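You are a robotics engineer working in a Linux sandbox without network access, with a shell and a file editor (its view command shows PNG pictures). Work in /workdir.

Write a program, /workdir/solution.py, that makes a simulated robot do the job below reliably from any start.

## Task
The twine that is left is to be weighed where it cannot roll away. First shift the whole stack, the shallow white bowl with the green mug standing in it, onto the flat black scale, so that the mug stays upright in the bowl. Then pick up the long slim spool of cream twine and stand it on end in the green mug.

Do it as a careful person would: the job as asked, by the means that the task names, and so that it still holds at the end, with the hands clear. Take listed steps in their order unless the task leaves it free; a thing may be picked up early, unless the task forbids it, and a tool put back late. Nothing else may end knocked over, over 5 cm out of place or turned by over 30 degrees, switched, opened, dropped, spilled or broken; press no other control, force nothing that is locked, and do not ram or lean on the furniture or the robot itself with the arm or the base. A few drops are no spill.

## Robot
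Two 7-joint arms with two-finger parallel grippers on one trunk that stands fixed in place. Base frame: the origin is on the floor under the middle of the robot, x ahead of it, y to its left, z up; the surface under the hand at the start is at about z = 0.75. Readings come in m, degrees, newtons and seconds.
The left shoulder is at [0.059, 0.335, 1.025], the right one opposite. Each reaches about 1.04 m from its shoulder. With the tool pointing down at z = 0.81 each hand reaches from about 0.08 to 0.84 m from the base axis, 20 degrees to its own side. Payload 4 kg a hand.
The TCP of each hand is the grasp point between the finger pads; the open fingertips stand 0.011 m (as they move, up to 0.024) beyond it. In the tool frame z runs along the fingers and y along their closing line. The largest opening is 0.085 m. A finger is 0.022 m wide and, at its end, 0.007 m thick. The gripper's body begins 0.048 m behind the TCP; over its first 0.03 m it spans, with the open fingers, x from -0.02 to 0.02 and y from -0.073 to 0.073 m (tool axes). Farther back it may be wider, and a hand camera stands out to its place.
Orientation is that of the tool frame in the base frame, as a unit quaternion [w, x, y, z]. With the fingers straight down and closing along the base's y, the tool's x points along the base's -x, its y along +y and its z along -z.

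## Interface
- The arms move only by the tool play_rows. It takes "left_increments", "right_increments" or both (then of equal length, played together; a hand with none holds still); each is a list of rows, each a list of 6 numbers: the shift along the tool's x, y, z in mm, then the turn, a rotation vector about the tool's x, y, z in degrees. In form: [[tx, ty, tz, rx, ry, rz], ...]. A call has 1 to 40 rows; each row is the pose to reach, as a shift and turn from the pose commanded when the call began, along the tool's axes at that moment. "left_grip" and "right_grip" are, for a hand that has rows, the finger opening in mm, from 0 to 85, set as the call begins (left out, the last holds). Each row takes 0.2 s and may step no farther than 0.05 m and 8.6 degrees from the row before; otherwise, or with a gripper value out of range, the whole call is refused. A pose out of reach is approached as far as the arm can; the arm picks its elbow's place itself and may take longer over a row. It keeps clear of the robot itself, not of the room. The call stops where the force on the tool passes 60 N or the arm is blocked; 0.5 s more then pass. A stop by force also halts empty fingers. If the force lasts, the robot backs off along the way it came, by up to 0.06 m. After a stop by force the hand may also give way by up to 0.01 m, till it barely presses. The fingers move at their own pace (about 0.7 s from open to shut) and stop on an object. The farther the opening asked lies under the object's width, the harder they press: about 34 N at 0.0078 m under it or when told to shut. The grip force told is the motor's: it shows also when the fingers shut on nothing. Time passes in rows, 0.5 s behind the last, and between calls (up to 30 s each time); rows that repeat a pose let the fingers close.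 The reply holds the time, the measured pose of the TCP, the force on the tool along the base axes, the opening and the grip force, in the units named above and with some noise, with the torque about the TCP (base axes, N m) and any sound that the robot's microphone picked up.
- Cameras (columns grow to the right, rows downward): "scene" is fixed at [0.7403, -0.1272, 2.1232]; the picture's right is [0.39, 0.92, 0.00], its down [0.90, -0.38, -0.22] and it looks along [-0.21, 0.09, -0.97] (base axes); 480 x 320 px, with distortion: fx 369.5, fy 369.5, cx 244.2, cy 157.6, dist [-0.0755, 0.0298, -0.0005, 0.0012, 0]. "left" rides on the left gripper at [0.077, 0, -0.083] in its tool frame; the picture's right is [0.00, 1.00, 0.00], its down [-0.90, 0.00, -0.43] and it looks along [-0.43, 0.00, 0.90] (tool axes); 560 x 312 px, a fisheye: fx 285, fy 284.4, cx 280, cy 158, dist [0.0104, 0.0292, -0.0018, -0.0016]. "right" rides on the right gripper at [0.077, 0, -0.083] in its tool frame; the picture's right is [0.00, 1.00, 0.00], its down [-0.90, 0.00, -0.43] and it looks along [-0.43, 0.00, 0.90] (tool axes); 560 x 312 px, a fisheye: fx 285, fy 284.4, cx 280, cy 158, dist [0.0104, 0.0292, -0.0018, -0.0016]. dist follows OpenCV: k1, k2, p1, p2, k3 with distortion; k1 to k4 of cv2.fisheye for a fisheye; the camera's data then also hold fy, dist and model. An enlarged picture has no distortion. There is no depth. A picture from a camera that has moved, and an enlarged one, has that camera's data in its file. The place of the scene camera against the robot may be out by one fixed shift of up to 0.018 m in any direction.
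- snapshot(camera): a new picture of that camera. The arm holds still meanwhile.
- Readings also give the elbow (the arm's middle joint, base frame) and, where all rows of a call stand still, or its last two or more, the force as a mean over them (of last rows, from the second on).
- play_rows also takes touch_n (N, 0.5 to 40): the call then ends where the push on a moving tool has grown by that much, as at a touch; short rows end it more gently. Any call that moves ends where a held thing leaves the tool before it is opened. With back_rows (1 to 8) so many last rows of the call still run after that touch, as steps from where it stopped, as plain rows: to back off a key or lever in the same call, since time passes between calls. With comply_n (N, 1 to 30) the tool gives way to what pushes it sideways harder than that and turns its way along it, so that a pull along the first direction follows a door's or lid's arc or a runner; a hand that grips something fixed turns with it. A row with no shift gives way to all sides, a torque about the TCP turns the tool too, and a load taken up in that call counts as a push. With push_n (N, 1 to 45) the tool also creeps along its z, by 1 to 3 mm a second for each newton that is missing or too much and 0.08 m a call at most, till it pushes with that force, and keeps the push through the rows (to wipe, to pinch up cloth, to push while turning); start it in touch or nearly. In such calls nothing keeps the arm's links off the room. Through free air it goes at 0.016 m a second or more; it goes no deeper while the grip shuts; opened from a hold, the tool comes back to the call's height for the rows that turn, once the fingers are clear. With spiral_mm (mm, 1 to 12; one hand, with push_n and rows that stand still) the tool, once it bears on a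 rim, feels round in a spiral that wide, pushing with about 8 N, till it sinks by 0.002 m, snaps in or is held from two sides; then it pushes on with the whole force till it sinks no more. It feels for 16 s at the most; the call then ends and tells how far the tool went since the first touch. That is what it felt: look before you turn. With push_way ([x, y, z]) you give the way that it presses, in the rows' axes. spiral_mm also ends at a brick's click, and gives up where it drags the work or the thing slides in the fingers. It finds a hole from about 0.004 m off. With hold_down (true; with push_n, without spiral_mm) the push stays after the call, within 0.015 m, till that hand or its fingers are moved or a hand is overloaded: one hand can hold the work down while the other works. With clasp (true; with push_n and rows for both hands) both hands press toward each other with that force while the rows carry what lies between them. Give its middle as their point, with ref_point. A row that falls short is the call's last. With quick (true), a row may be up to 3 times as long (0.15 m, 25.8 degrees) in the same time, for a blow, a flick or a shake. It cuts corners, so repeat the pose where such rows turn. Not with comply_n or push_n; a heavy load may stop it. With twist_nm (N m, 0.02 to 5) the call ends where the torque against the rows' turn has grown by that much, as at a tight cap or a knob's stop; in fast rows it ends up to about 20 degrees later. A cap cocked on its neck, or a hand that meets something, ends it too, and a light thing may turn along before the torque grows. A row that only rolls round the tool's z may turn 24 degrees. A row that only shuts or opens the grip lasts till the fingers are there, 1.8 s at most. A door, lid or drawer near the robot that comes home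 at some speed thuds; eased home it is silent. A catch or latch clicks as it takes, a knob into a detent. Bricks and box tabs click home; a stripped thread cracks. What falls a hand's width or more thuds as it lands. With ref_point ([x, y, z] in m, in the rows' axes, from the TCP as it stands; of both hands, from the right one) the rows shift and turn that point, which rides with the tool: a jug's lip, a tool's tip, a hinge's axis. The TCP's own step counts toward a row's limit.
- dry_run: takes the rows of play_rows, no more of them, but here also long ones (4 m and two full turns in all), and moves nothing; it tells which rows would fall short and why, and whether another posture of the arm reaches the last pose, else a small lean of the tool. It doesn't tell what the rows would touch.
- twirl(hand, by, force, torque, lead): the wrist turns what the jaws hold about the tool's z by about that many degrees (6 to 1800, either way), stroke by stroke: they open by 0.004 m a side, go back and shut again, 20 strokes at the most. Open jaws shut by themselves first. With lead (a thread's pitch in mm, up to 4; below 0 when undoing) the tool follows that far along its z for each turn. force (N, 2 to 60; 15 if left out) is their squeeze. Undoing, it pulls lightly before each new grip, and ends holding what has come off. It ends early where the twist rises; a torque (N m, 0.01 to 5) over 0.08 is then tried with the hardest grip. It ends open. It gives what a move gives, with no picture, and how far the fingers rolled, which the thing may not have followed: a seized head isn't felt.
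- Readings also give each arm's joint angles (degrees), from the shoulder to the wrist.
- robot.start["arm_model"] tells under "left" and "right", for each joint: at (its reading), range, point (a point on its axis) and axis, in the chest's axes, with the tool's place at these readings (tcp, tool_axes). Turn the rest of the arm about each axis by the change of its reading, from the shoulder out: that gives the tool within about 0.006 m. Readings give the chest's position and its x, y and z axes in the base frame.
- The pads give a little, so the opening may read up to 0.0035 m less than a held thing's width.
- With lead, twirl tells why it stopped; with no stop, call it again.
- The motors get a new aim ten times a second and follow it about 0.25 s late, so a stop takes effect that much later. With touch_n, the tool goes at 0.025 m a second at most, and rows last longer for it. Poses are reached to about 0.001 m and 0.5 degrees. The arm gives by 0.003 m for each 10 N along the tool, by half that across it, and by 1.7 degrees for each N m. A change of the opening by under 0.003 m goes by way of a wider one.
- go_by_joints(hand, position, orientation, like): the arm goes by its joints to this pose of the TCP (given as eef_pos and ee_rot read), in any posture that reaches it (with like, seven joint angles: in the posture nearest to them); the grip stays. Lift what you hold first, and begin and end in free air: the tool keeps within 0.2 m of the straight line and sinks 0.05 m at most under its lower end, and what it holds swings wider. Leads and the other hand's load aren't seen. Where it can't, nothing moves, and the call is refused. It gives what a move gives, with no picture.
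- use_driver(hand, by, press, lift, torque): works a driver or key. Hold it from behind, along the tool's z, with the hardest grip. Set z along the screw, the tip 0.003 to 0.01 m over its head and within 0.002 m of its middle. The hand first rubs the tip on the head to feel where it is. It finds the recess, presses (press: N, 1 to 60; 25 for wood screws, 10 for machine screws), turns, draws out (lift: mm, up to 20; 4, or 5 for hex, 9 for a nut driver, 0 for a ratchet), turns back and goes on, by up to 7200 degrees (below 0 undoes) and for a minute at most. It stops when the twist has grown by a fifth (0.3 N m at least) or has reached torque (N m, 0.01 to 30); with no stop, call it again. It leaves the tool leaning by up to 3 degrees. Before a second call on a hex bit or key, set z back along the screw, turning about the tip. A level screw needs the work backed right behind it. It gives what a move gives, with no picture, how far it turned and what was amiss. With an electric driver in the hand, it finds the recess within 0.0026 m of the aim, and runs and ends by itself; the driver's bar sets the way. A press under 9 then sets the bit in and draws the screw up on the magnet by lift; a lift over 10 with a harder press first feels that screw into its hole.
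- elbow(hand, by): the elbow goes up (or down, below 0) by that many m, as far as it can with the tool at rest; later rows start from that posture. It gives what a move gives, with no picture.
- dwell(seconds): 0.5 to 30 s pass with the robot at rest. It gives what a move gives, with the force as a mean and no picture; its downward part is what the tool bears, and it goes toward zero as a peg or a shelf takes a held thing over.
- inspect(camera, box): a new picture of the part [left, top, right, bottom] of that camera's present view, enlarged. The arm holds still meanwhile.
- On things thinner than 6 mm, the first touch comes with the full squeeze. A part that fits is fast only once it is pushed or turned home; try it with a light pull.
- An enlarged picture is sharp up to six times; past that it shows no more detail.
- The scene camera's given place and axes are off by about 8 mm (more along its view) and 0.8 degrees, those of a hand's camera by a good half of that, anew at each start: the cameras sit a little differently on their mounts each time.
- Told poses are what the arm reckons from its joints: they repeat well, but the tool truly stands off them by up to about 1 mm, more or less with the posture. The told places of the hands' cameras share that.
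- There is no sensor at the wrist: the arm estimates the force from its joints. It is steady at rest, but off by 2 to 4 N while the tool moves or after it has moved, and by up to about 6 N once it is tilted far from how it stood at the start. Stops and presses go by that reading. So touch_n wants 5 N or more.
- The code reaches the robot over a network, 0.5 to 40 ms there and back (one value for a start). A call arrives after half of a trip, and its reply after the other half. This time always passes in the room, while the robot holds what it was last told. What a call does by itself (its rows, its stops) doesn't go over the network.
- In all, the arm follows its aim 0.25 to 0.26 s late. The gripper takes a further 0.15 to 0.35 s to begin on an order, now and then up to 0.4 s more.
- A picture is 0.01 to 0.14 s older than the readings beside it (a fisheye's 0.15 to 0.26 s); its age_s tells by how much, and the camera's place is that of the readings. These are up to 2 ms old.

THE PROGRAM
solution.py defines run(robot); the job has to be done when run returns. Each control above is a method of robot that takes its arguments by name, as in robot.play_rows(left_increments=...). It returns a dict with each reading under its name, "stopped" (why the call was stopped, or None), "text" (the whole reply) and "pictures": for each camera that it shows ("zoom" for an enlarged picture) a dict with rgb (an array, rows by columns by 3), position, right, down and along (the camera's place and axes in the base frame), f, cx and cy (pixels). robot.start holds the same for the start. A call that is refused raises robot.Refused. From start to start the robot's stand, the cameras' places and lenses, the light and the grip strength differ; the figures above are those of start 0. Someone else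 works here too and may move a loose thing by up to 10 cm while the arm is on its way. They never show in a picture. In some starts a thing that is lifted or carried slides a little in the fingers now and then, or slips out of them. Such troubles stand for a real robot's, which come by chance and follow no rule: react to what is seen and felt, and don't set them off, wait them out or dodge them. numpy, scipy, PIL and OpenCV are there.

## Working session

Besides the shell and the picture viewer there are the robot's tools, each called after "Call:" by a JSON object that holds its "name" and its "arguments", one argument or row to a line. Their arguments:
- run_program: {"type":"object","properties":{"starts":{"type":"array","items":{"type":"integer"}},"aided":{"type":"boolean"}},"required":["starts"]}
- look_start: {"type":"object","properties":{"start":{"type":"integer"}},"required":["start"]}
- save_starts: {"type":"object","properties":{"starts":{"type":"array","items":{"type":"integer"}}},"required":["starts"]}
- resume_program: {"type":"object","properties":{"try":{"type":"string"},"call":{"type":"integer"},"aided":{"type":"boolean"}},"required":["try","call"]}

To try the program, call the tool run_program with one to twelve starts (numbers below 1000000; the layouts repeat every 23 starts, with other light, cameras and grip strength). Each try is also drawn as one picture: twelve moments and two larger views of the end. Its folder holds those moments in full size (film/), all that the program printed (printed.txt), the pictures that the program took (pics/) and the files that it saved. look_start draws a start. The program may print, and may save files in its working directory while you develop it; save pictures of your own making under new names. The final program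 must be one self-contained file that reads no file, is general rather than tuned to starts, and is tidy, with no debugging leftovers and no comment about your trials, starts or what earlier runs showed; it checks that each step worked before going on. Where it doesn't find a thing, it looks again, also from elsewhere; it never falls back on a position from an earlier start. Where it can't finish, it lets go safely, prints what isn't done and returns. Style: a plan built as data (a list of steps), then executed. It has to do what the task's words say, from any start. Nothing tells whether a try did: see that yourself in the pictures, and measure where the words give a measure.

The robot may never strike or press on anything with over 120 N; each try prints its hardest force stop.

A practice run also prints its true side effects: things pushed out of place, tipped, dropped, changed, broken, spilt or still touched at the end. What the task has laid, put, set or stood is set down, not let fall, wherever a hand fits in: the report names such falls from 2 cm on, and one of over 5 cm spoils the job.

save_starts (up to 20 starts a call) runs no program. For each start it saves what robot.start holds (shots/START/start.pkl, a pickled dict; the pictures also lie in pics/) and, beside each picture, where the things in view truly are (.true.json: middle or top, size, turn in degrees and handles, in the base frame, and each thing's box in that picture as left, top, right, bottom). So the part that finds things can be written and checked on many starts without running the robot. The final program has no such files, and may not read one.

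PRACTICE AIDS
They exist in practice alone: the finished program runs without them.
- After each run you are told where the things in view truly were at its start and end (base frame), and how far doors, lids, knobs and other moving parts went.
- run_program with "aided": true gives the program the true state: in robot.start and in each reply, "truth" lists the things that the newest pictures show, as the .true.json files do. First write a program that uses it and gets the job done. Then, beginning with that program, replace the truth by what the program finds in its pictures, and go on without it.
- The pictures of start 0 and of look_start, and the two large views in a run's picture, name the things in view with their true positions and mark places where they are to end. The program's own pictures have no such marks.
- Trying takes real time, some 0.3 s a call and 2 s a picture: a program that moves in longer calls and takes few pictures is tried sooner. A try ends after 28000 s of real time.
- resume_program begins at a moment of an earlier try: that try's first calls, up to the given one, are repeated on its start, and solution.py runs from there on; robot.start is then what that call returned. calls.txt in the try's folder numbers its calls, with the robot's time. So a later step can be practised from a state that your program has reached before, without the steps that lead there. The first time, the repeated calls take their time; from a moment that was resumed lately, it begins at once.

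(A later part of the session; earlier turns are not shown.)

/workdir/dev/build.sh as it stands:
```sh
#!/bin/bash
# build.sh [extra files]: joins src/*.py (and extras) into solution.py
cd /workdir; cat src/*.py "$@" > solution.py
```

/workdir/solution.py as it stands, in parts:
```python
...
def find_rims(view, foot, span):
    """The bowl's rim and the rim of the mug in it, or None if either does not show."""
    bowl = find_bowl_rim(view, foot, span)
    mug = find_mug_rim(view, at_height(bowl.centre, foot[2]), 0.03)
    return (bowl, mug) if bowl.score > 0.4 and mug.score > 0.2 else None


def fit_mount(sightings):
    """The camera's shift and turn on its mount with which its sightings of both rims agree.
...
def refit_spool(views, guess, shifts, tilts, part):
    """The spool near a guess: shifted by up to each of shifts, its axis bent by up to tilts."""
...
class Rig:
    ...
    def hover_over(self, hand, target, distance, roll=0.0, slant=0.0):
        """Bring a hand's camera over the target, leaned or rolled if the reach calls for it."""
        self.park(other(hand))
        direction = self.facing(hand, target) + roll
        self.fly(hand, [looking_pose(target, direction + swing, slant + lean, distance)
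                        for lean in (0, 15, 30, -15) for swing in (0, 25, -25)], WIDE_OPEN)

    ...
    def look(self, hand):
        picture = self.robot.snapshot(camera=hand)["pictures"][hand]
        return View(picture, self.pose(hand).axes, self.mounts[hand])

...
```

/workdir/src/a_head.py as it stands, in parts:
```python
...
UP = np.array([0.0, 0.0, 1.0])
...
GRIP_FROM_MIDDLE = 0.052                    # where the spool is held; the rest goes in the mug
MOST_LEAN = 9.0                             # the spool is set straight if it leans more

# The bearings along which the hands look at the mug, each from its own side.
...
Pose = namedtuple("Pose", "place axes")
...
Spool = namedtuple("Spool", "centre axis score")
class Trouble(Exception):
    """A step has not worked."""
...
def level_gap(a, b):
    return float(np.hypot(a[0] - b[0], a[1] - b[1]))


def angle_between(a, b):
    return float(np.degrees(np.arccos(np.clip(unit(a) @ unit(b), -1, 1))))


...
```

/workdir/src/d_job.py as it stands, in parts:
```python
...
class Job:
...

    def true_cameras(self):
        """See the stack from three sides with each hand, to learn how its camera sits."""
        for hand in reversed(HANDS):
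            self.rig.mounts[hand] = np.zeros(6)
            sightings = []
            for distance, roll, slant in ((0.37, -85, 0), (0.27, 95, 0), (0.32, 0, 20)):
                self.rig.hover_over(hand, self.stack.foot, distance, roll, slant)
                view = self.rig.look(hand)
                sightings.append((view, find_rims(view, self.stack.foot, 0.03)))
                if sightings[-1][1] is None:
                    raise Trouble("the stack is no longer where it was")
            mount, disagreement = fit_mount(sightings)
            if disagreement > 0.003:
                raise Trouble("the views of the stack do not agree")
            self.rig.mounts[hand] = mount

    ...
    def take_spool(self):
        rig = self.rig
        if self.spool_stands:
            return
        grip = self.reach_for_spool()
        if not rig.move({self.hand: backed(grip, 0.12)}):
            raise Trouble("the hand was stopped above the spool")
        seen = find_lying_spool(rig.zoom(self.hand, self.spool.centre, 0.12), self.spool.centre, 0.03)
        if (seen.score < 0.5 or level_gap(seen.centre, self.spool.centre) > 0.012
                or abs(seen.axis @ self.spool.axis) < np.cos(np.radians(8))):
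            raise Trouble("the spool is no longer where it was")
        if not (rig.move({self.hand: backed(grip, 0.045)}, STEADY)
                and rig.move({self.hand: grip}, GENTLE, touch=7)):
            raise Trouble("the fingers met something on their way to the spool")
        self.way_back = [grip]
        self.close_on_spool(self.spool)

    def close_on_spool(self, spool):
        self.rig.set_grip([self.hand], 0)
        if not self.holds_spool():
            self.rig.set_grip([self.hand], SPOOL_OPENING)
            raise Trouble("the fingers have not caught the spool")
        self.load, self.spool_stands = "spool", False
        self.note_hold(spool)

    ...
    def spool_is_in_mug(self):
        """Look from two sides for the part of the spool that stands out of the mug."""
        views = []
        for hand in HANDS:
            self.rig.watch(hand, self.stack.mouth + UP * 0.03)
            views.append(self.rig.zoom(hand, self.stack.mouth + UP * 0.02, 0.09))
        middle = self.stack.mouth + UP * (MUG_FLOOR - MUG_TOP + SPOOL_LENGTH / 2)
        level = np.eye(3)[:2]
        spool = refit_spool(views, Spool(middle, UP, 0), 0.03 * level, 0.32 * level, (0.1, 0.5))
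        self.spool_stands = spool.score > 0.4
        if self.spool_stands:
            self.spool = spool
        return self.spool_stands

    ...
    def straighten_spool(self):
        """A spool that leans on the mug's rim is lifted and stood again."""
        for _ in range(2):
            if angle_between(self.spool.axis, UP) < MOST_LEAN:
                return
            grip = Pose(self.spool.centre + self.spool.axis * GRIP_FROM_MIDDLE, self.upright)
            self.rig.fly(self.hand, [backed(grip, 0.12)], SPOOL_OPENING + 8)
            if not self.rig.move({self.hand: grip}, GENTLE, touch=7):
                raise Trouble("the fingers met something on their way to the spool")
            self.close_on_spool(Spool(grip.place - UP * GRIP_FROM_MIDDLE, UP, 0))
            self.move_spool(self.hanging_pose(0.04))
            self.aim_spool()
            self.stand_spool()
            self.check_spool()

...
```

View /workdir/dev/g.png

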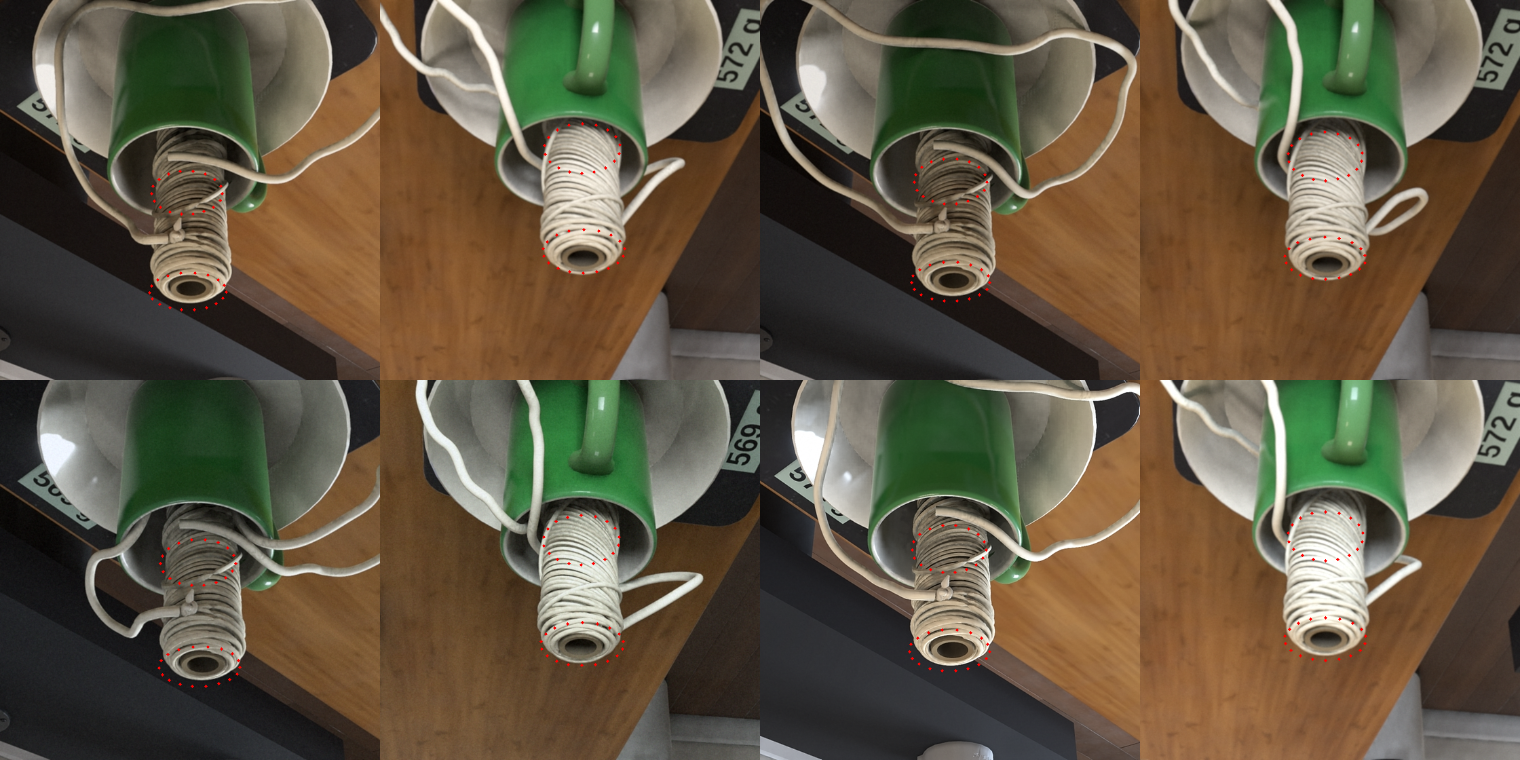

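```bash
cd /workdir; python - <<'E'
def sub(f,a,b):
    s=open(f).read(); assert s.count(a)==1,(f,a,s.count(a)); open(f,'w').write(s.replace(a,b))
sub('src/a_head.py','''MOST_LEAN = 9.0                             # the spool is set straight if it leans more
''','''MOST_OFF_CENTRE = 0.02                      # a spool's top farther out than this leans on the mug

# Views of the stack for truing a camera: distance, roll and slant.
TRUING_VIEWS = [(0.37, -85, 0), (0.28, 95, 0), (0.32, 0, 20), (0.42, 40, 0), (0.33, -45, 10)]
''')
sub('src/d_job.py','''            sightings = []
            for distance, roll, slant in ((0.37, -85, 0), (0.27, 95, 0), (0.32, 0, 20)):
                self.rig.hover_over(hand, self.stack.foot, distance, roll, slant)
                view = self.rig.look(hand)
                sightings.append((view, find_rims(view, self.stack.foot, 0.03)))
                if sightings[-1][1] is None:
                    raise Trouble("the stack is no longer where it was")
            mount, disagreement = fit_mount(sightings)
''','''            sightings = list(itertools.islice(self.sight_stack(hand), 3))
            if len(sightings) < 3:
                raise Trouble("the stack is no longer where it was")
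            mount, disagreement = fit_mount(sightings)
''')
sub('src/d_job.py','''    def true_cameras(self):
''','''    def sight_stack(self, hand):
        """Views of the stack from side after side, each with the two rims that it shows."""
        for distance, roll, slant in TRUING_VIEWS:
            self.rig.hover_over(hand, self.stack.foot, distance, roll, slant)
            view = self.rig.look(hand)
            rims = find_rims(view, self.stack.foot, 0.03)
            if rims:
                yield view, rims

    def true_cameras(self):
''')
sub('src/d_job.py','''        level = np.eye(3)[:2]
        spool = refit_spool(views, Spool(middle, UP, 0), 0.03 * level, 0.32 * level, (0.1, 0.5))
''','''        spool = refit_spool(views, Spool(middle, UP, 0), 0.04 * np.eye(3)[:2], np.zeros((0, 3)),
                            (0.1, 0.5))
''')
sub('src/d_job.py','''            if angle_between(self.spool.axis, UP) < MOST_LEAN:
                return
            grip = Pose(self.spool.centre + self.spool.axis * GRIP_FROM_MIDDLE, self.upright)
''','''            if level_gap(self.spool.centre, self.stack.mouth) < MOST_OFF_CENTRE:
                return
            grip = Pose(self.spool.centre + UP * GRIP_FROM_MIDDLE, self.upright)
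''')
sub('src/d_job.py','''self.close_on_spool(Spool(grip.place - UP * GRIP_FROM_MIDDLE, UP, 0))''','''self.close_on_spool(self.spool)''')
E
dev/build.sh dev/wrap.py; python -c "import ast;ast.parse(open('solution.py').read())"
```

```text
(no output)
```

Call:
{"name": "run_program", "arguments": {
  "starts": [19,20,21,22,23,24,25,26,27,28,29,30],
  "aided": true
}}

```text
start 19: the program ran to its end; ended at 211 s after 125 calls; force stops 0; side effects: none; picture: runs/012_start19/film.png
truly, at the start (base frame, m): bead dish middle [0.42, -0.15, 0.767], turned -90.0 degrees; cord scale pan top [0.418, 0.18, 0.768], turned -90.0 degrees; twine spool middle [0.836, -0.02, 0.77], turned 56.0 degrees; mug top [0.42, -0.15, 0.762], turned -90.0 degrees; cord scale middle [0.4, 0.18, 0.759], turned -90.0 degrees; mug middle [0.42, -0.168, 0.802], turned -90.0 degrees; cord scale tare button middle [0.314, 0.125, 0.769], slid to -0.0 (shut 0.0, open 0.002); tape measure middle [0.72, 0.36, 0.783], turned -60.0 degrees; masking tape middle [0.61, 0.44, 0.762], turned -90.0 degrees; mobile phone middle [0.715, 0.041, 0.756], turned -96.0 degrees; lesson leaflet middle [0.634, -0.032, 0.752], its own corners [[0.662, 0.025, 0.752], [0.589, 0.014, 0.752], [0.606, -0.09, 0.752], [0.679, -0.078, 0.752]], 100% lying open; knot guide leaflet middle [0.622, -0.04, 0.751], its own corners [[0.654, 0.016, 0.751], [0.58, 0.009, 0.752], [0.591, -0.095, 0.751], [0.664, -0.088, 0.751]], 100% lying open; green note middle [0.611, -0.071, 0.752], its own corners [[0.626, -0.039, 0.752], [0.579, -0.057, 0.752], [0.597, -0.104, 0.752], [0.644, -0.086, 0.752]], 100% lying open
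truly, at the end (base frame, m): bead dish middle [0.421, 0.178, 0.785], turned -90.0 degrees; cord scale pan top [0.418, 0.18, 0.768], turned -90.0 degrees; twine spool middle [0.424, 0.176, 0.856], turned 45.0 degrees; mug top [0.421, 0.178, 0.78], turned -90.0 degrees; dial middle [0.62, 0.6, 0.798], turned to 0.0 degrees (shut 0.0, open 355.0); masking tape middle [0.61, 0.44, 0.762], turned -90.0 degrees; kitchen timer middle [0.62, 0.6, 0.767], turned -90.0 degrees; plaited cord middle [0.45, 0.175, 0.83]; mug middle [0.421, 0.16, 0.82], turned -90.0 degrees; tape measure middle [0.72, 0.36, 0.783], turned -60.0 degrees
truly, parts that move: cord scale tare button slides from 0 (shut) to 2 (open) mm: -0 at the start, -0 to -0 on the way, -0 at the end; dial turns from 0 (shut) to 355 (open) degrees: 0 at the start, 0 to 0 on the way, 0 at the end; phone side button slides from 0 (shut) to 1 (open) mm: -0 at the start, -0 to -0 on the way, -0 at the end; row counter reset key slides from 0 (shut) to 2 (open) mm: -0 at the start, -0 to -0 on the way, -0 at the end
Done: the stack is on the scale and the spool stands in the mug.

start 20: the program ran to its end; ended at 202 s after 121 calls; force stops 0; side effects: none; picture: runs/012_start20/film.png
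truly, at the start (base frame, m): bead dish middle [0.42, -0.15, 0.767], turned -90.0 degrees; cord scale pan top [0.418, 0.18, 0.768], turned -90.0 degrees; twine spool middle [0.836, -0.02, 0.77], turned 56.0 degrees; mug top [0.42, -0.15, 0.762], turned -90.0 degrees; mug middle [0.42, -0.168, 0.802], turned -90.0 degrees; cord scale middle [0.4, 0.18, 0.759], turned -90.0 degrees; cord scale tare button middle [0.314, 0.125, 0.769], slid to -0.0 (shut 0.0, open 0.002); green note middle [0.611, -0.071, 0.752], its own corners [[0.626, -0.039, 0.752], [0.579, -0.057, 0.752], [0.597, -0.104, 0.752], [0.644, -0.086, 0.752]], 100% lying open; knot guide leaflet middle [0.622, -0.04, 0.751], its own corners [[0.654, 0.016, 0.751], [0.58, 0.009, 0.752], [0.591, -0.095, 0.751], [0.664, -0.088, 0.751]], 100% lying open; lesson leaflet middle [0.634, -0.032, 0.752], its own corners [[0.662, 0.025, 0.752], [0.589, 0.014, 0.752], [0.606, -0.09, 0.752], [0.679, -0.078, 0.752]], 100% lying open; hanger cord middle [0.75, -0.121, 0.764]; mobile phone middle [0.715, 0.041, 0.756], turned -96.0 degrees; hanger cord middle [0.809, -0.136, 0.766]; striped table runner middle [0.845, -0.26, 0.751], its own corners [[0.549, 0.24, 0.752], [0.549, -0.761, 0.751], [1.068, -0.759, 0.751], [1.088, 0.238, 0.751]], 100% lying open
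truly, at the end (base frame, m): bead dish middle [0.418, 0.18, 0.785], turned -89.0 degrees; cord scale pan top [0.418, 0.18, 0.768], turned -90.0 degrees; twine spool middle [0.42, 0.176, 0.856], turned 44.0 degrees; mug top [0.418, 0.18, 0.78], turned -89.0 degrees; dial middle [0.62, 0.6, 0.798], turned to 0.0 degrees (shut 0.0, open 355.0); masking tape middle [0.61, 0.44, 0.762], turned -90.0 degrees; plaited cord middle [0.427, 0.185, 0.84]; kitchen timer middle [0.62, 0.6, 0.767], turned -90.0 degrees; mug middle [0.418, 0.162, 0.82], turned -89.0 degrees; tape measure middle [0.72, 0.36, 0.783], turned -60.0 degrees
truly, parts that move: cord scale tare button slides from 0 (shut) to 2 (open) mm: -0 at the start, -0 to -0 on the way, -0 at the end; dial turns from 0 (shut) to 355 (open) degrees: 0 at the start, 0 to 0 on the way, 0 at the end; phone side button slides from 0 (shut) to 1 (open) mm: -0 at the start, -0 to -0 on the way, -0 at the end; row counter reset key slides from 0 (shut) to 2 (open) mm: -0 at the start, -0 to -0 on the way, -0 at the end
Done: the stack is on the scale and the spool stands in the mug.

start 21: the program ran to its end; ended at 200 s after 116 calls; force stops 0; side effects: none; picture: runs/012_start21/film.png
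truly, at the start (base frame, m): bead dish middle [0.42, -0.15, 0.767], turned -90.0 degrees; cord scale pan top [0.418, 0.18, 0.768], turned -90.0 degrees; twine spool middle [0.836, -0.02, 0.77], turned 56.0 degrees; mug top [0.42, -0.15, 0.762], turned -90.0 degrees; cord scale middle [0.4, 0.18, 0.759], turned -90.0 degrees; mug middle [0.42, -0.168, 0.802], turned -90.0 degrees; cord scale tare button middle [0.314, 0.125, 0.769], slid to -0.0 (shut 0.0, open 0.002); tape measure middle [0.72, 0.36, 0.783], turned -60.0 degrees; masking tape middle [0.61, 0.44, 0.762], turned -90.0 degrees; mobile phone middle [0.715, 0.041, 0.756], turned -96.0 degrees; lesson leaflet middle [0.634, -0.032, 0.752], its own corners [[0.662, 0.025, 0.752], [0.589, 0.014, 0.752], [0.606, -0.09, 0.752], [0.679, -0.078, 0.752]], 100% lying open; knot guide leaflet middle [0.622, -0.04, 0.751], its own corners [[0.654, 0.016, 0.751], [0.58, 0.009, 0.752], [0.591, -0.095, 0.751], [0.664, -0.088, 0.751]], 100% lying open; green note middle [0.611, -0.071, 0.752], its own corners [[0.626, -0.039, 0.752], [0.579, -0.057, 0.752], [0.597, -0.104, 0.752], [0.644, -0.086, 0.752]], 100% lying open
truly, at the end (base frame, m): bead dish middle [0.419, 0.18, 0.785], turned -89.0 degrees; cord scale pan top [0.418, 0.18, 0.768], turned -90.0 degrees; twine spool middle [0.42, 0.176, 0.856], turned 40.0 degrees; mug top [0.419, 0.18, 0.78], turned -89.0 degrees; dial middle [0.62, 0.6, 0.798], turned to 0.0 degrees (shut 0.0, open 355.0); masking tape middle [0.61, 0.44, 0.762], turned -90.0 degrees; plaited cord middle [0.429, 0.187, 0.84]; kitchen timer middle [0.62, 0.6, 0.767], turned -90.0 degrees; mug middle [0.42, 0.162, 0.82], turned -89.0 degrees; tape measure middle [0.72, 0.36, 0.783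], turned -60.0 degrees
truly, parts that move: cord scale tare button slides from 0 (shut) to 2 (open) mm: -0 at the start, -0 to -0 on the way, -0 at the end; dial turns from 0 (shut) to 355 (open) degrees: 0 at the start, 0 to 0 on the way, 0 at the end; phone side button slides from 0 (shut) to 1 (open) mm: -0 at the start, -0 to -0 on the way, -0 at the end; row counter reset key slides from 0 (shut) to 2 (open) mm: -0 at the start, -0 to -0 on the way, -0 at the end
Done: the stack is on the scale and the spool stands in the mug.

start 22: the program ran to its end; ended at 196 s after 121 calls; force stops 0; side effects: none; picture: runs/012_start22/film.png
truly, at the start (base frame, m): bead dish middle [0.42, -0.15, 0.767], turned -90.0 degrees; cord scale pan top [0.418, 0.18, 0.768], turned -90.0 degrees; twine spool middle [0.836, -0.02, 0.77], turned 56.0 degrees; mug top [0.42, -0.15, 0.762], turned -90.0 degrees; mug middle [0.42, -0.168, 0.802], turned -90.0 degrees; cord scale middle [0.4, 0.18, 0.759], turned -90.0 degrees; cord scale tare button middle [0.314, 0.125, 0.769], slid to -0.0 (shut 0.0, open 0.002); green note middle [0.611, -0.071, 0.752], its own corners [[0.626, -0.039, 0.752], [0.579, -0.057, 0.752], [0.597, -0.104, 0.752], [0.644, -0.086, 0.752]], 100% lying open; knot guide leaflet middle [0.622, -0.04, 0.751], its own corners [[0.654, 0.016, 0.751], [0.58, 0.009, 0.752], [0.591, -0.095, 0.751], [0.664, -0.088, 0.751]], 100% lying open; lesson leaflet middle [0.634, -0.032, 0.752], its own corners [[0.662, 0.025, 0.752], [0.589, 0.014, 0.752], [0.606, -0.09, 0.752], [0.679, -0.078, 0.752]], 100% lying open; hanger cord middle [0.75, -0.121, 0.764]; mobile phone middle [0.715, 0.041, 0.756], turned -96.0 degrees; striped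 table runner middle [0.845, -0.26, 0.751], its own corners [[0.549, 0.24, 0.752], [0.549, -0.761, 0.751], [1.068, -0.759, 0.751], [1.088, 0.238, 0.751]], 100% lying open
truly, at the end (base frame, m): bead dish middle [0.417, 0.179, 0.785], turned -92.0 degrees; cord scale pan top [0.418, 0.18, 0.768], turned -90.0 degrees; twine spool middle [0.418, 0.177, 0.856], turned 46.0 degrees; mug top [0.415, 0.179, 0.78], turned -93.0 degrees; dial middle [0.62, 0.6, 0.798], turned to 0.0 degrees (shut 0.0, open 355.0); masking tape middle [0.61, 0.44, 0.762], turned -90.0 degrees; kitchen timer middle [0.62, 0.6, 0.767], turned -90.0 degrees; plaited cord middle [0.441, 0.18, 0.829]; mug middle [0.414, 0.161, 0.82], turned -93.0 degrees; tape measure middle [0.72, 0.36, 0.783], turned -60.0 degrees
truly, parts that move: cord scale tare button slides from 0 (shut) to 2 (open) mm: -0 at the start, -0 to -0 on the way, -0 at the end; dial turns from 0 (shut) to 355 (open) degrees: 0 at the start, 0 to 0 on the way, 0 at the end; phone side button slides from 0 (shut) to 1 (open) mm: -0 at the start, -0 to -0 on the way, -0 at the end; row counter reset key slides from 0 (shut) to 2 (open) mm: -0 at the start, -0 to -0 on the way, -0 at the end
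Done: the stack is on the scale and the spool stands in the mug.

start 23: the program ran to its end; ended at 197 s after 118 calls; force stops 0; side effects: none; picture: runs/012_start23/film.png
truly, at the start (base frame, m): bead dish middle [0.42, -0.1, 0.767], turned -90.0 degrees; cord scale pan top [0.418, 0.23, 0.768], turned -90.0 degrees; twine spool middle [0.836, 0.03, 0.77], turned 56.0 degrees; mug top [0.42, -0.1, 0.762], turned -90.0 degrees; cord scale middle [0.4, 0.23, 0.759], turned -90.0 degrees; cord scale tare button middle [0.314, 0.175, 0.769], slid to -0.0 (shut 0.0, open 0.002); mug middle [0.42, -0.118, 0.802], turned -90.0 degrees; masking tape middle [0.61, 0.49, 0.762], turned -90.0 degrees; tape measure middle [0.72, 0.41, 0.783], turned -60.0 degrees; mobile phone middle [0.715, 0.091, 0.756], turned -96.0 degrees; lesson leaflet middle [0.634, 0.018, 0.752], its own corners [[0.662, 0.075, 0.752], [0.589, 0.064, 0.752], [0.606, -0.04, 0.752], [0.679, -0.028, 0.752]], 100% lying open; knot guide leaflet middle [0.622, 0.01, 0.751], its own corners [[0.654, 0.066, 0.751], [0.58, 0.059, 0.752], [0.591, -0.045, 0.751], [0.664, -0.038, 0.751]], 100% lying open; green note middle [0.611, -0.021, 0.752], its own corners [[0.626, 0.011, 0.752], [0.579, -0.007, 0.752], [0.597, -0.054, 0.752], [0.644, -0.036, 0.752]], 100% lying open
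truly, at the end (base frame, m): bead dish middle [0.424, 0.231, 0.785], turned -90.0 degrees; cord scale pan top [0.418, 0.23, 0.768], turned -90.0 degrees; twine spool middle [0.425, 0.225, 0.856], turned 30.0 degrees; mug top [0.424, 0.231, 0.78], turned -90.0 degrees; plaited cord middle [0.451, 0.224, 0.829]; masking tape middle [0.61, 0.49, 0.762], turned -90.0 degrees; mug middle [0.424, 0.213, 0.82], turned -90.0 degrees; dial middle [0.62, 0.65, 0.798], turned to 0.0 degrees (shut 0.0, open 355.0); kitchen timer middle [0.62, 0.65, 0.767], turned -90.0 degrees; tape measure middle [0.72, 0.41, 0.783], turned -60.0 degrees; cord scale middle [0.4, 0.23, 0.759], turned -90.0 degrees
truly, parts that move: cord scale tare button slides from 0 (shut) to 2 (open) mm: -0 at the start, -0 to -0 on the way, -0 at the end; dial turns from 0 (shut) to 355 (open) degrees: 0 at the start, 0 to 0 on the way, 0 at the end; phone side button slides from 0 (shut) to 1 (open) mm: -0 at the start, -0 to -0 on the way, -0 at the end; row counter reset key slides from 0 (shut) to 2 (open) mm: -0 at the start, -0 to -0 on the way, -0 at the end
Done: the stack is on the scale and the spool stands in the mug.

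start 24: the program ran to its end; ended at 192 s after 111 calls; force stops 0; side effects: none; picture: runs/012_start24/film.png
truly, at the start (base frame, m): bead dish middle [0.42, -0.2, 0.767], turned -90.0 degrees; cord scale pan top [0.418, 0.13, 0.768], turned -90.0 degrees; twine spool middle [0.836, -0.07, 0.77], turned 56.0 degrees; mug top [0.42, -0.2, 0.762], turned -90.0 degrees; mug middle [0.42, -0.218, 0.802], turned -90.0 degrees; cord scale middle [0.4, 0.13, 0.759], turned -90.0 degrees; green note middle [0.611, -0.121, 0.752], its own corners [[0.626, -0.089, 0.752], [0.579, -0.107, 0.752], [0.597, -0.154, 0.752], [0.644, -0.136, 0.752]], 100% lying open; cord scale tare button middle [0.314, 0.075, 0.769], slid to -0.0 (shut 0.0, open 0.002); knot guide leaflet middle [0.622, -0.09, 0.751], its own corners [[0.654, -0.034, 0.751], [0.58, -0.041, 0.752], [0.591, -0.145, 0.751], [0.664, -0.138, 0.751]], 100% lying open; lesson leaflet middle [0.634, -0.082, 0.752], its own corners [[0.662, -0.025, 0.752], [0.589, -0.036, 0.752], [0.606, -0.14, 0.752], [0.679, -0.128, 0.752]], 100% lying open; hanger cord middle [0.75, -0.171, 0.764]
truly, at the end (base frame, m): bead dish middle [0.424, 0.132, 0.785], turned -91.0 degrees; cord scale pan top [0.418, 0.13, 0.768], turned -90.0 degrees; twine spool middle [0.427, 0.133, 0.856], turned 45.0 degrees; mug top [0.424, 0.132, 0.78], turned -91.0 degrees; dial middle [0.62, 0.55, 0.798], turned to 0.0 degrees (shut 0.0, open 355.0); kitchen timer middle [0.62, 0.55, 0.767], turned -90.0 degrees; masking tape middle [0.61, 0.39, 0.762], turned -90.0 degrees; plaited cord middle [0.453, 0.133, 0.83]
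truly, parts that move: cord scale tare button slides from 0 (shut) to 2 (open) mm: -0 at the start, -0 to -0 on the way, -0 at the end; dial turns from 0 (shut) to 355 (open) degrees: 0 at the start, 0 to 0 on the way, 0 at the end; phone side button slides from 0 (shut) to 1 (open) mm: -0 at the start, -0 to -0 on the way, -0 at the end; row counter reset key slides from 0 (shut) to 2 (open) mm: -0 at the start, -0 to -0 on the way, -0 at the end
Done: the stack is on the scale and the spool stands in the mug.

start 25: the program ran to its end; ended at 205 s after 127 calls; force stops 0; side effects: none; picture: runs/012_start25/film.png
truly, at the start (base frame, m): bead dish middle [0.42, -0.15, 0.767], turned -90.0 degrees; cord scale pan top [0.418, 0.18, 0.768], turned -90.0 degrees; twine spool middle [0.836, -0.02, 0.77], turned 56.0 degrees; mug top [0.42, -0.15, 0.762], turned -90.0 degrees; mug middle [0.42, -0.168, 0.802], turned -90.0 degrees; cord scale middle [0.4, 0.18, 0.759], turned -90.0 degrees; cord scale tare button middle [0.314, 0.125, 0.769], slid to -0.0 (shut 0.0, open 0.002); green note middle [0.611, -0.071, 0.752], its own corners [[0.626, -0.039, 0.752], [0.579, -0.057, 0.752], [0.597, -0.104, 0.752], [0.644, -0.086, 0.752]], 100% lying open; knot guide leaflet middle [0.622, -0.04, 0.751], its own corners [[0.654, 0.016, 0.751], [0.58, 0.009, 0.752], [0.591, -0.095, 0.751], [0.664, -0.088, 0.751]], 100% lying open; lesson leaflet middle [0.634, -0.032, 0.752], its own corners [[0.662, 0.025, 0.752], [0.589, 0.014, 0.752], [0.606, -0.09, 0.752], [0.679, -0.078, 0.752]], 100% lying open
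truly, at the end (base frame, m): bead dish middle [0.417, 0.18, 0.785], turned -90.0 degrees; cord scale pan top [0.418, 0.18, 0.768], turned -90.0 degrees; twine spool middle [0.42, 0.177, 0.856], turned 34.0 degrees; mug top [0.417, 0.179, 0.78], turned -90.0 degrees; dial middle [0.62, 0.6, 0.798], turned to 0.0 degrees (shut 0.0, open 355.0); masking tape middle [0.61, 0.44, 0.762], turned -90.0 degrees; kitchen timer middle [0.62, 0.6, 0.767], turned -90.0 degrees; plaited cord middle [0.444, 0.175, 0.83]; mug middle [0.418, 0.162, 0.82], turned -90.0 degrees; tape measure middle [0.72, 0.36, 0.783], turned -60.0 degrees
truly, parts that move: cord scale tare button slides from 0 (shut) to 2 (open) mm: -0 at the start, -0 to -0 on the way, -0 at the end; dial turns from 0 (shut) to 355 (open) degrees: 0 at the start, 0 to 0 on the way, 0 at the end; phone side button slides from 0 (shut) to 1 (open) mm: -0 at the start, -0 to -0 on the way, -0 at the end; row counter reset key slides from 0 (shut) to 2 (open) mm: -0 at the start, -0 to -0 on the way, -0 at the end
Done: the stack is on the scale and the spool stands in the mug.

start 26: the program ran to its end; ended at 220 s after 133 calls; force stops 0; side effects: none; picture: runs/012_start26/film.png
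truly, at the start (base frame, m): bead dish middle [0.42, -0.1, 0.767], turned -90.0 degrees; cord scale pan top [0.418, 0.23, 0.768], turned -90.0 degrees; twine spool middle [0.836, 0.03, 0.77], turned 56.0 degrees; mug top [0.42, -0.1, 0.762], turned -90.0 degrees; cord scale middle [0.4, 0.23, 0.759], turned -90.0 degrees; mug middle [0.42, -0.118, 0.802], turned -90.0 degrees; cord scale tare button middle [0.314, 0.175, 0.769], slid to -0.0 (shut 0.0, open 0.002); tape measure middle [0.72, 0.41, 0.783], turned -60.0 degrees; masking tape middle [0.61, 0.49, 0.762], turned -90.0 degrees; mobile phone middle [0.715, 0.091, 0.756], turned -96.0 degrees; lesson leaflet middle [0.634, 0.018, 0.752], its own corners [[0.662, 0.075, 0.752], [0.589, 0.064, 0.752], [0.606, -0.04, 0.752], [0.679, -0.028, 0.752]], 100% lying open; knot guide leaflet middle [0.622, 0.011, 0.751], its own corners [[0.654, 0.066, 0.751], [0.58, 0.059, 0.752], [0.591, -0.045, 0.751], [0.664, -0.038, 0.751]], 100% lying open; green note middle [0.611, -0.021, 0.752], its own corners [[0.626, 0.011, 0.752], [0.579, -0.007, 0.752], [0.597, -0.054, 0.752], [0.644, -0.035, 0.752]], 100% lying open
truly, at the end (base frame, m): bead dish middle [0.416, 0.228, 0.785], turned -86.0 degrees; cord scale pan top [0.418, 0.23, 0.768], turned -90.0 degrees; twine spool middle [0.419, 0.226, 0.856], turned 38.0 degrees; mug top [0.415, 0.229, 0.78], turned -82.0 degrees; plaited cord middle [0.441, 0.228, 0.829]; masking tape middle [0.61, 0.49, 0.762], turned -90.0 degrees; mug middle [0.418, 0.212, 0.82], turned -82.0 degrees; dial middle [0.62, 0.65, 0.798], turned to 0.0 degrees (shut 0.0, open 355.0); kitchen timer middle [0.62, 0.65, 0.767], turned -90.0 degrees; tape measure middle [0.72, 0.41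, 0.783], turned -60.0 degrees; cord scale middle [0.4, 0.23, 0.759], turned -90.0 degrees
truly, parts that move: cord scale tare button slides from 0 (shut) to 2 (open) mm: -0 at the start, -0 to -0 on the way, -0 at the end; dial turns from 0 (shut) to 355 (open) degrees: 0 at the start, 0 to 0 on the way, 0 at the end; phone side button slides from 0 (shut) to 1 (open) mm: -0 at the start, -0 to -0 on the way, -0 at the end; row counter reset key slides from 0 (shut) to 2 (open) mm: -0 at the start, -0 to -0 on the way, -0 at the end
Done: the stack is on the scale and the spool stands in the mug.

start 27: the program ran to its end; ended at 195 s after 119 calls; force stops 0; side effects: none; picture: runs/012_start27/film.png
truly, at the start (base frame, m): bead dish middle [0.42, -0.2, 0.767], turned -90.0 degrees; cord scale pan top [0.418, 0.13, 0.768], turned -90.0 degrees; twine spool middle [0.836, -0.07, 0.77], turned 56.0 degrees; mug top [0.42, -0.2, 0.762], turned -90.0 degrees; cord scale middle [0.4, 0.13, 0.759], turned -90.0 degrees; mug middle [0.42, -0.218, 0.802], turned -90.0 degrees; cord scale tare button middle [0.314, 0.075, 0.769], slid to -0.0 (shut 0.0, open 0.002); knot guide leaflet middle [0.622, -0.09, 0.751], its own corners [[0.654, -0.034, 0.751], [0.58, -0.041, 0.752], [0.591, -0.145, 0.751], [0.664, -0.138, 0.751]], 100% lying open; lesson leaflet middle [0.634, -0.082, 0.752], its own corners [[0.662, -0.025, 0.752], [0.589, -0.036, 0.752], [0.606, -0.14, 0.752], [0.679, -0.128, 0.752]], 100% lying open; green note middle [0.611, -0.121, 0.752], its own corners [[0.626, -0.089, 0.752], [0.579, -0.107, 0.752], [0.597, -0.154, 0.752], [0.644, -0.136, 0.752]], 100% lying open; mobile phone middle [0.715, -0.009, 0.756],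 turned -96.0 degrees
truly, at the end (base frame, m): bead dish middle [0.426, 0.132, 0.785], turned -91.0 degrees; cord scale pan top [0.418, 0.13, 0.768], turned -90.0 degrees; twine spool middle [0.431, 0.133, 0.856], turned 30.0 degrees; mug top [0.426, 0.133, 0.78], turned -91.0 degrees; dial middle [0.62, 0.55, 0.798], turned to 0.0 degrees (shut 0.0, open 355.0); masking tape middle [0.61, 0.39, 0.762], turned -90.0 degrees; kitchen timer middle [0.62, 0.55, 0.767], turned -90.0 degrees; plaited cord middle [0.453, 0.132, 0.83]
truly, parts that move: cord scale tare button slides from 0 (shut) to 2 (open) mm: -0 at the start, -0 to -0 on the way, -0 at the end; dial turns from 0 (shut) to 355 (open) degrees: 0 at the start, 0 to 0 on the way, 0 at the end; phone side button slides from 0 (shut) to 1 (open) mm: -0 at the start, -0 to -0 on the way, -0 at the end; row counter reset key slides from 0 (shut) to 2 (open) mm: -0 at the start, -0 to -0 on the way, -0 at the end
Done: the stack is on the scale and the spool stands in the mug.

start 28: the program ran to its end; ended at 204 s after 128 calls; force stops 0; side effects: none; picture: runs/012_start28/film.png
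truly, at the start (base frame, m): bead dish middle [0.42, -0.15, 0.767], turned -90.0 degrees; cord scale pan top [0.418, 0.18, 0.768], turned -90.0 degrees; twine spool middle [0.836, -0.02, 0.77], turned 56.0 degrees; mug top [0.42, -0.15, 0.762], turned -90.0 degrees; mug middle [0.42, -0.168, 0.802], turned -90.0 degrees; cord scale middle [0.4, 0.18, 0.759], turned -90.0 degrees; green note middle [0.611, -0.071, 0.752], its own corners [[0.626, -0.039, 0.752], [0.579, -0.057, 0.752], [0.597, -0.104, 0.752], [0.644, -0.086, 0.752]], 100% lying open; cord scale tare button middle [0.314, 0.125, 0.769], slid to -0.0 (shut 0.0, open 0.002); knot guide leaflet middle [0.622, -0.04, 0.751], its own corners [[0.654, 0.016, 0.751], [0.58, 0.009, 0.752], [0.591, -0.095, 0.751], [0.664, -0.088, 0.751]], 100% lying open; lesson leaflet middle [0.634, -0.032, 0.752], its own corners [[0.662, 0.025, 0.752], [0.589, 0.014, 0.752], [0.606, -0.09, 0.752], [0.679, -0.078, 0.752]], 100% lying open; tape measure middle [0.72, 0.36, 0.783], turned -60.0 degrees; hanger cord middle [0.75, -0.121, 0.764]; mobile phone middle [0.715, 0.041, 0.756], turned -96.0 degrees; masking tape middle [0.61, 0.44, 0.762], turned -90.0 degrees; hanger cord middle [0.809, -0.136, 0.766]; striped table runner middle [0.845, -0.26, 0.751], its own corners [[0.549, 0.24, 0.752], [0.549, -0.761, 0.751], [1.068, -0.759, 0.751], [1.088, 0.238, 0.751]], 100% lying open
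truly, at the end (base frame, m): bead dish middle [0.421, 0.182, 0.785], turned -91.0 degrees; cord scale pan top [0.418, 0.18, 0.768], turned -90.0 degrees; twine spool middle [0.423, 0.177, 0.856], turned 38.0 degrees; mug top [0.421, 0.183, 0.78], turned -91.0 degrees; dial middle [0.62, 0.6, 0.798], turned to 0.0 degrees (shut 0.0, open 355.0); masking tape middle [0.61, 0.44, 0.762], turned -90.0 degrees; kitchen timer middle [0.62, 0.6, 0.767], turned -90.0 degrees; plaited cord middle [0.448, 0.176, 0.829]; mug middle [0.421, 0.165, 0.82], turned -91.0 degrees; tape measure middle [0.72, 0.36, 0.783], turned -60.0 degrees
truly, parts that move: cord scale tare button slides from 0 (shut) to 2 (open) mm: -0 at the start, -0 to -0 on the way, -0 at the end; dial turns from 0 (shut) to 355 (open) degrees: 0 at the start, 0 to 0 on the way, 0 at the end; phone side button slides from 0 (shut) to 1 (open) mm: -0 at the start, -0 to -0 on the way, -0 at the end; row counter reset key slides from 0 (shut) to 2 (open) mm: -0 at the start, -0 to -0 on the way, -0 at the end
Done: the stack is on the scale and the spool stands in the mug.

start 29: the program ran to its end; ended at 203 s after 116 calls; force stops 0; side effects: none; picture: runs/012_start29/film.png
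truly, at the start (base frame, m): bead dish middle [0.42, -0.1, 0.767], turned -90.0 degrees; cord scale pan top [0.418, 0.23, 0.768], turned -90.0 degrees; twine spool middle [0.836, 0.03, 0.77], turned 56.0 degrees; mug top [0.42, -0.1, 0.762], turned -90.0 degrees; mug middle [0.42, -0.118, 0.802], turned -90.0 degrees; cord scale middle [0.4, 0.23, 0.759], turned -90.0 degrees; cord scale tare button middle [0.314, 0.175, 0.769], slid to -0.0 (shut 0.0, open 0.002); knot guide leaflet middle [0.622, 0.01, 0.751], its own corners [[0.654, 0.066, 0.751], [0.58, 0.059, 0.752], [0.591, -0.045, 0.751], [0.664, -0.038, 0.751]], 100% lying open; lesson leaflet middle [0.634, 0.018, 0.752], its own corners [[0.662, 0.075, 0.752], [0.589, 0.064, 0.752], [0.606, -0.04, 0.752], [0.679, -0.028, 0.752]], 100% lying open; mobile phone middle [0.715, 0.091, 0.756], turned -96.0 degrees; green note middle [0.611, -0.021, 0.752], its own corners [[0.626, 0.011, 0.752], [0.579, -0.007, 0.752], [0.597, -0.054, 0.752], [0.644, -0.036, 0.752]], 100% lying open; tape measure middle [0.72, 0.41, 0.783], turned -60.0 degrees; masking tape middle [0.61, 0.49, 0.762], turned -90.0 degrees; plaited cord middle [0.805, -0.002, 0.769]; tassel middle [0.793, -0.023, 0.764], turned -90.0 degrees; hanger cord middle [0.75, -0.071, 0.764]
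truly, at the end (base frame, m): bead dish middle [0.425, 0.233, 0.785], turned -94.0 degrees; cord scale pan top [0.418, 0.23, 0.768], turned -90.0 degrees; twine spool middle [0.425, 0.226, 0.856], turned 36.0 degrees; mug top [0.424, 0.232, 0.78], turned -93.0 degrees; plaited cord middle [0.444, 0.206, 0.849]; masking tape middle [0.61, 0.49, 0.762], turned -90.0 degrees; mug middle [0.423, 0.214, 0.82], turned -93.0 degrees; dial middle [0.62, 0.65, 0.798], turned to 0.0 degrees (shut 0.0, open 355.0); kitchen timer middle [0.62, 0.65, 0.767], turned -90.0 degrees; tape measure middle [0.72, 0.41, 0.783], turned -60.0 degrees; cord scale middle [0.4, 0.23, 0.759], turned -90.0 degrees
truly, parts that move: cord scale tare button slides from 0 (shut) to 2 (open) mm: -0 at the start, -0 to -0 on the way, -0 at the end; dial turns from 0 (shut) to 355 (open) degrees: 0 at the start, 0 to 0 on the way, 0 at the end; phone side button slides from 0 (shut) to 1 (open) mm: -0 at the start, -0 to -0 on the way, -0 at the end; row counter reset key slides from 0 (shut) to 2 (open) mm: -0 at the start, -0 to -0 on the way, -0 at the end
Done: the stack is on the scale and the spool stands in the mug.

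start 30: the program ran to its end; ended at 192 s after 113 calls; force stops 0; side effects: none; picture: runs/012_start30/film.png
truly, at the start (base frame, m): bead dish middle [0.42, -0.2, 0.767], turned -90.0 degrees; cord scale pan top [0.418, 0.13, 0.768], turned -90.0 degrees; twine spool middle [0.836, -0.07, 0.77], turned 56.0 degrees; mug top [0.42, -0.2, 0.762], turned -90.0 degrees; mug middle [0.42, -0.218, 0.802], turned -90.0 degrees; cord scale middle [0.4, 0.13, 0.759], turned -90.0 degrees; cord scale tare button middle [0.314, 0.075, 0.769], slid to -0.0 (shut 0.0, open 0.002); green note middle [0.611, -0.121, 0.752], its own corners [[0.626, -0.089, 0.752], [0.579, -0.107, 0.752], [0.597, -0.154, 0.752], [0.644, -0.136, 0.752]], 100% lying open; knot guide leaflet middle [0.622, -0.09, 0.751], its own corners [[0.654, -0.034, 0.751], [0.58, -0.041, 0.752], [0.591, -0.145, 0.751], [0.664, -0.138, 0.751]], 100% lying open; lesson leaflet middle [0.634, -0.082, 0.752], its own corners [[0.662, -0.025, 0.752], [0.589, -0.036, 0.752], [0.606, -0.14, 0.752], [0.679, -0.128, 0.752]], 100% lying open
truly, at the end (base frame, m): bead dish middle [0.419, 0.127, 0.785], turned -92.0 degrees; cord scale pan top [0.418, 0.13, 0.768], turned -90.0 degrees; twine spool middle [0.418, 0.122, 0.856], turned 47.0 degrees; mug top [0.418, 0.127, 0.78], turned -91.0 degrees; dial middle [0.62, 0.55, 0.798], turned to 0.0 degrees (shut 0.0, open 355.0); masking tape middle [0.61, 0.39, 0.762], turned -90.0 degrees; kitchen timer middle [0.62, 0.55, 0.767], turned -90.0 degrees
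truly, parts that move: cord scale tare button slides from 0 (shut) to 2 (open) mm: -0 at the start, -0 to -0 on the way, -0 at the end; dial turns from 0 (shut) to 355 (open) degrees: 0 at the start, 0 to 0 on the way, 0 at the end; phone side button slides from 0 (shut) to 1 (open) mm: -0 at the start, -0 to -0 on the way, -0 at the end; row counter reset key slides from 0 (shut) to 2 (open) mm: -0 at the start, -0 to -0 on the way, -0 at the end
Done: the stack is on the scale and the spool stands in the mug.
```

```bash
cd /workdir; python dev/sum.py 012 | sed 's/012_start//'
```

```text
19 gbj3 ref0 dry10 cal 0.7 0.4 | pre 0.92 0.57 0.60 0.39 0.55 | ov 0.98 0.98 | sc 0.86 0.88 0.20 0.78 | sp 0.73 0.91 0.87 | held 0.93 0.92 | lean 0 | TRUE tilt 180 sp-mug [ 3 -2] mug-bowl [0 0] bowl-pan [ 3 -2] yaw -90.0
20 gbj2 ref0 dry10 cal 0.5 0.7 | pre 0.93 0.58 0.55 0.43 0.52 | ov 0.98 0.98 | sc 0.82 0.89 0.18 0.81 | sp 0.77 0.90 0.86 | held 1.00 0.94 | lean 0 | TRUE tilt 180 sp-mug [ 2 -4] mug-bowl [0 0] bowl-pan [0 0] yaw -89.0
21 gbj3 ref0 dry4 cal 0.4 1.0 | pre 0.90 0.55 0.58 0.43 0.58 | ov 0.98 0.98 | sc 0.89 0.89 0.18 0.80 | sp 0.70 0.89 0.86 | held 0.98 0.92 | lean 0 | TRUE tilt 180 sp-mug [ 1 -4] mug-bowl [0 0] bowl-pan [1 0] yaw -89.0
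22 gbj1 ref0 dry8 cal 0.6 0.3 | pre 0.92 0.54 0.59 0.42 0.53 | ov 0.82 0.94 | sc 0.88 0.90 0.19 0.80 | sp 0.76 0.90 0.89 | held 0.97 0.91 | lean 0 | TRUE tilt 180 sp-mug [ 3 -2] mug-bowl [-2  0] bowl-pan [-1 -1] yaw -92.0
23 gbj1 ref0 dry6 cal 0.5 0.8 | pre 0.88 0.54 0.59 0.44 0.57 | ov 0.97 0.98 | sc 0.73 0.88 0.17 0.74 | sp 0.59 0.83 0.84 | held 1.01 0.88 | lean 0 | TRUE tilt 180 sp-mug [ 1 -6] mug-bowl [0 0] bowl-pan [6 1] yaw -90.0
24 gbj0 ref0 dry0 cal 0.4 0.6 | pre 0.92 0.55 0.55 0.41 0.54 | ov 0.97 0.98 | sc 0.91 0.88 0.18 0.79 | sp 0.74 0.90 0.87 | held 1.00 0.93 | lean 0 | TRUE tilt 180 sp-mug [3 1] mug-bowl [0 0] bowl-pan [6 2] yaw -91.0
25 gbj4 ref0 dry12 cal 0.6 0.7 | pre 0.92 0.60 0.60 0.45 0.56 | ov 0.98 0.98 | sc 0.83 0.88 0.21 0.81 | sp 0.74 0.87 0.85 | held 0.96 0.98 0.93 | lean 0 | TRUE tilt 180 sp-mug [ 3 -2] mug-bowl [ 0 -1] bowl-pan [-1  0] yaw -90.0
26 gbj2 ref0 dry14 cal 0.5 0.5 | pre 0.92 0.55 0.55 0.44 0.52 | ov 0.97 0.98 | sc 0.78 0.92 0.17 0.81 | sp 0.77 0.88 0.87 | held 1.02 1.05 0.92 | lean 0 | TRUE tilt 180 sp-mug [ 4 -3] mug-bowl [-1  1] bowl-pan [-2 -2] yaw -86.0
27 gbj1 ref0 dry8 cal 0.6 0.8 | pre 0.93 0.58 0.58 0.44 0.53 | ov 0.98 0.98 | sc 0.91 0.89 0.19 0.75 | sp 0.78 0.90 0.86 | held 1.02 0.91 | lean 0 | TRUE tilt 180 sp-mug [5 0] mug-bowl [0 1] bowl-pan [8 2] yaw -91.0
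28 gbj3 ref0 dry14 cal 0.5 0.7 | pre 0.91 0.54 0.58 0.40 0.54 | ov 0.98 0.98 | sc 0.81 0.89 0.17 0.81 | sp 0.72 0.88 0.86 | held 1.09 0.99 0.92 | lean 0 | TRUE tilt 180 sp-mug [ 2 -6] mug-bowl [0 1] bowl-pan [3 2] yaw -91.0
29 gbj1 ref0 dry2 cal 0.5 0.6 | pre 0.92 0.55 0.49 0.42 0.56 | ov 0.98 0.98 | sc 0.77 0.90 0.17 0.77 | sp 0.78 0.87 0.86 | held 0.95 0.96 0.95 | lean 0 | TRUE tilt 180 sp-mug [ 1 -6] mug-bowl [-1 -1] bowl-pan [7 3] yaw -94.0
30 gbj0 ref0 dry0 cal 0.6 0.6 | pre 0.89 0.56 0.57 0.44 0.53 | ov 0.98 0.98 | sc 0.89 0.88 0.20 0.79 | sp 0.64 0.84 0.83 | held 0.97 0.93 | lean 0 | TRUE tilt 180 sp-mug [ 0 -5] mug-bowl [-1  0] bowl-pan [ 1 -3] yaw -92.0
```

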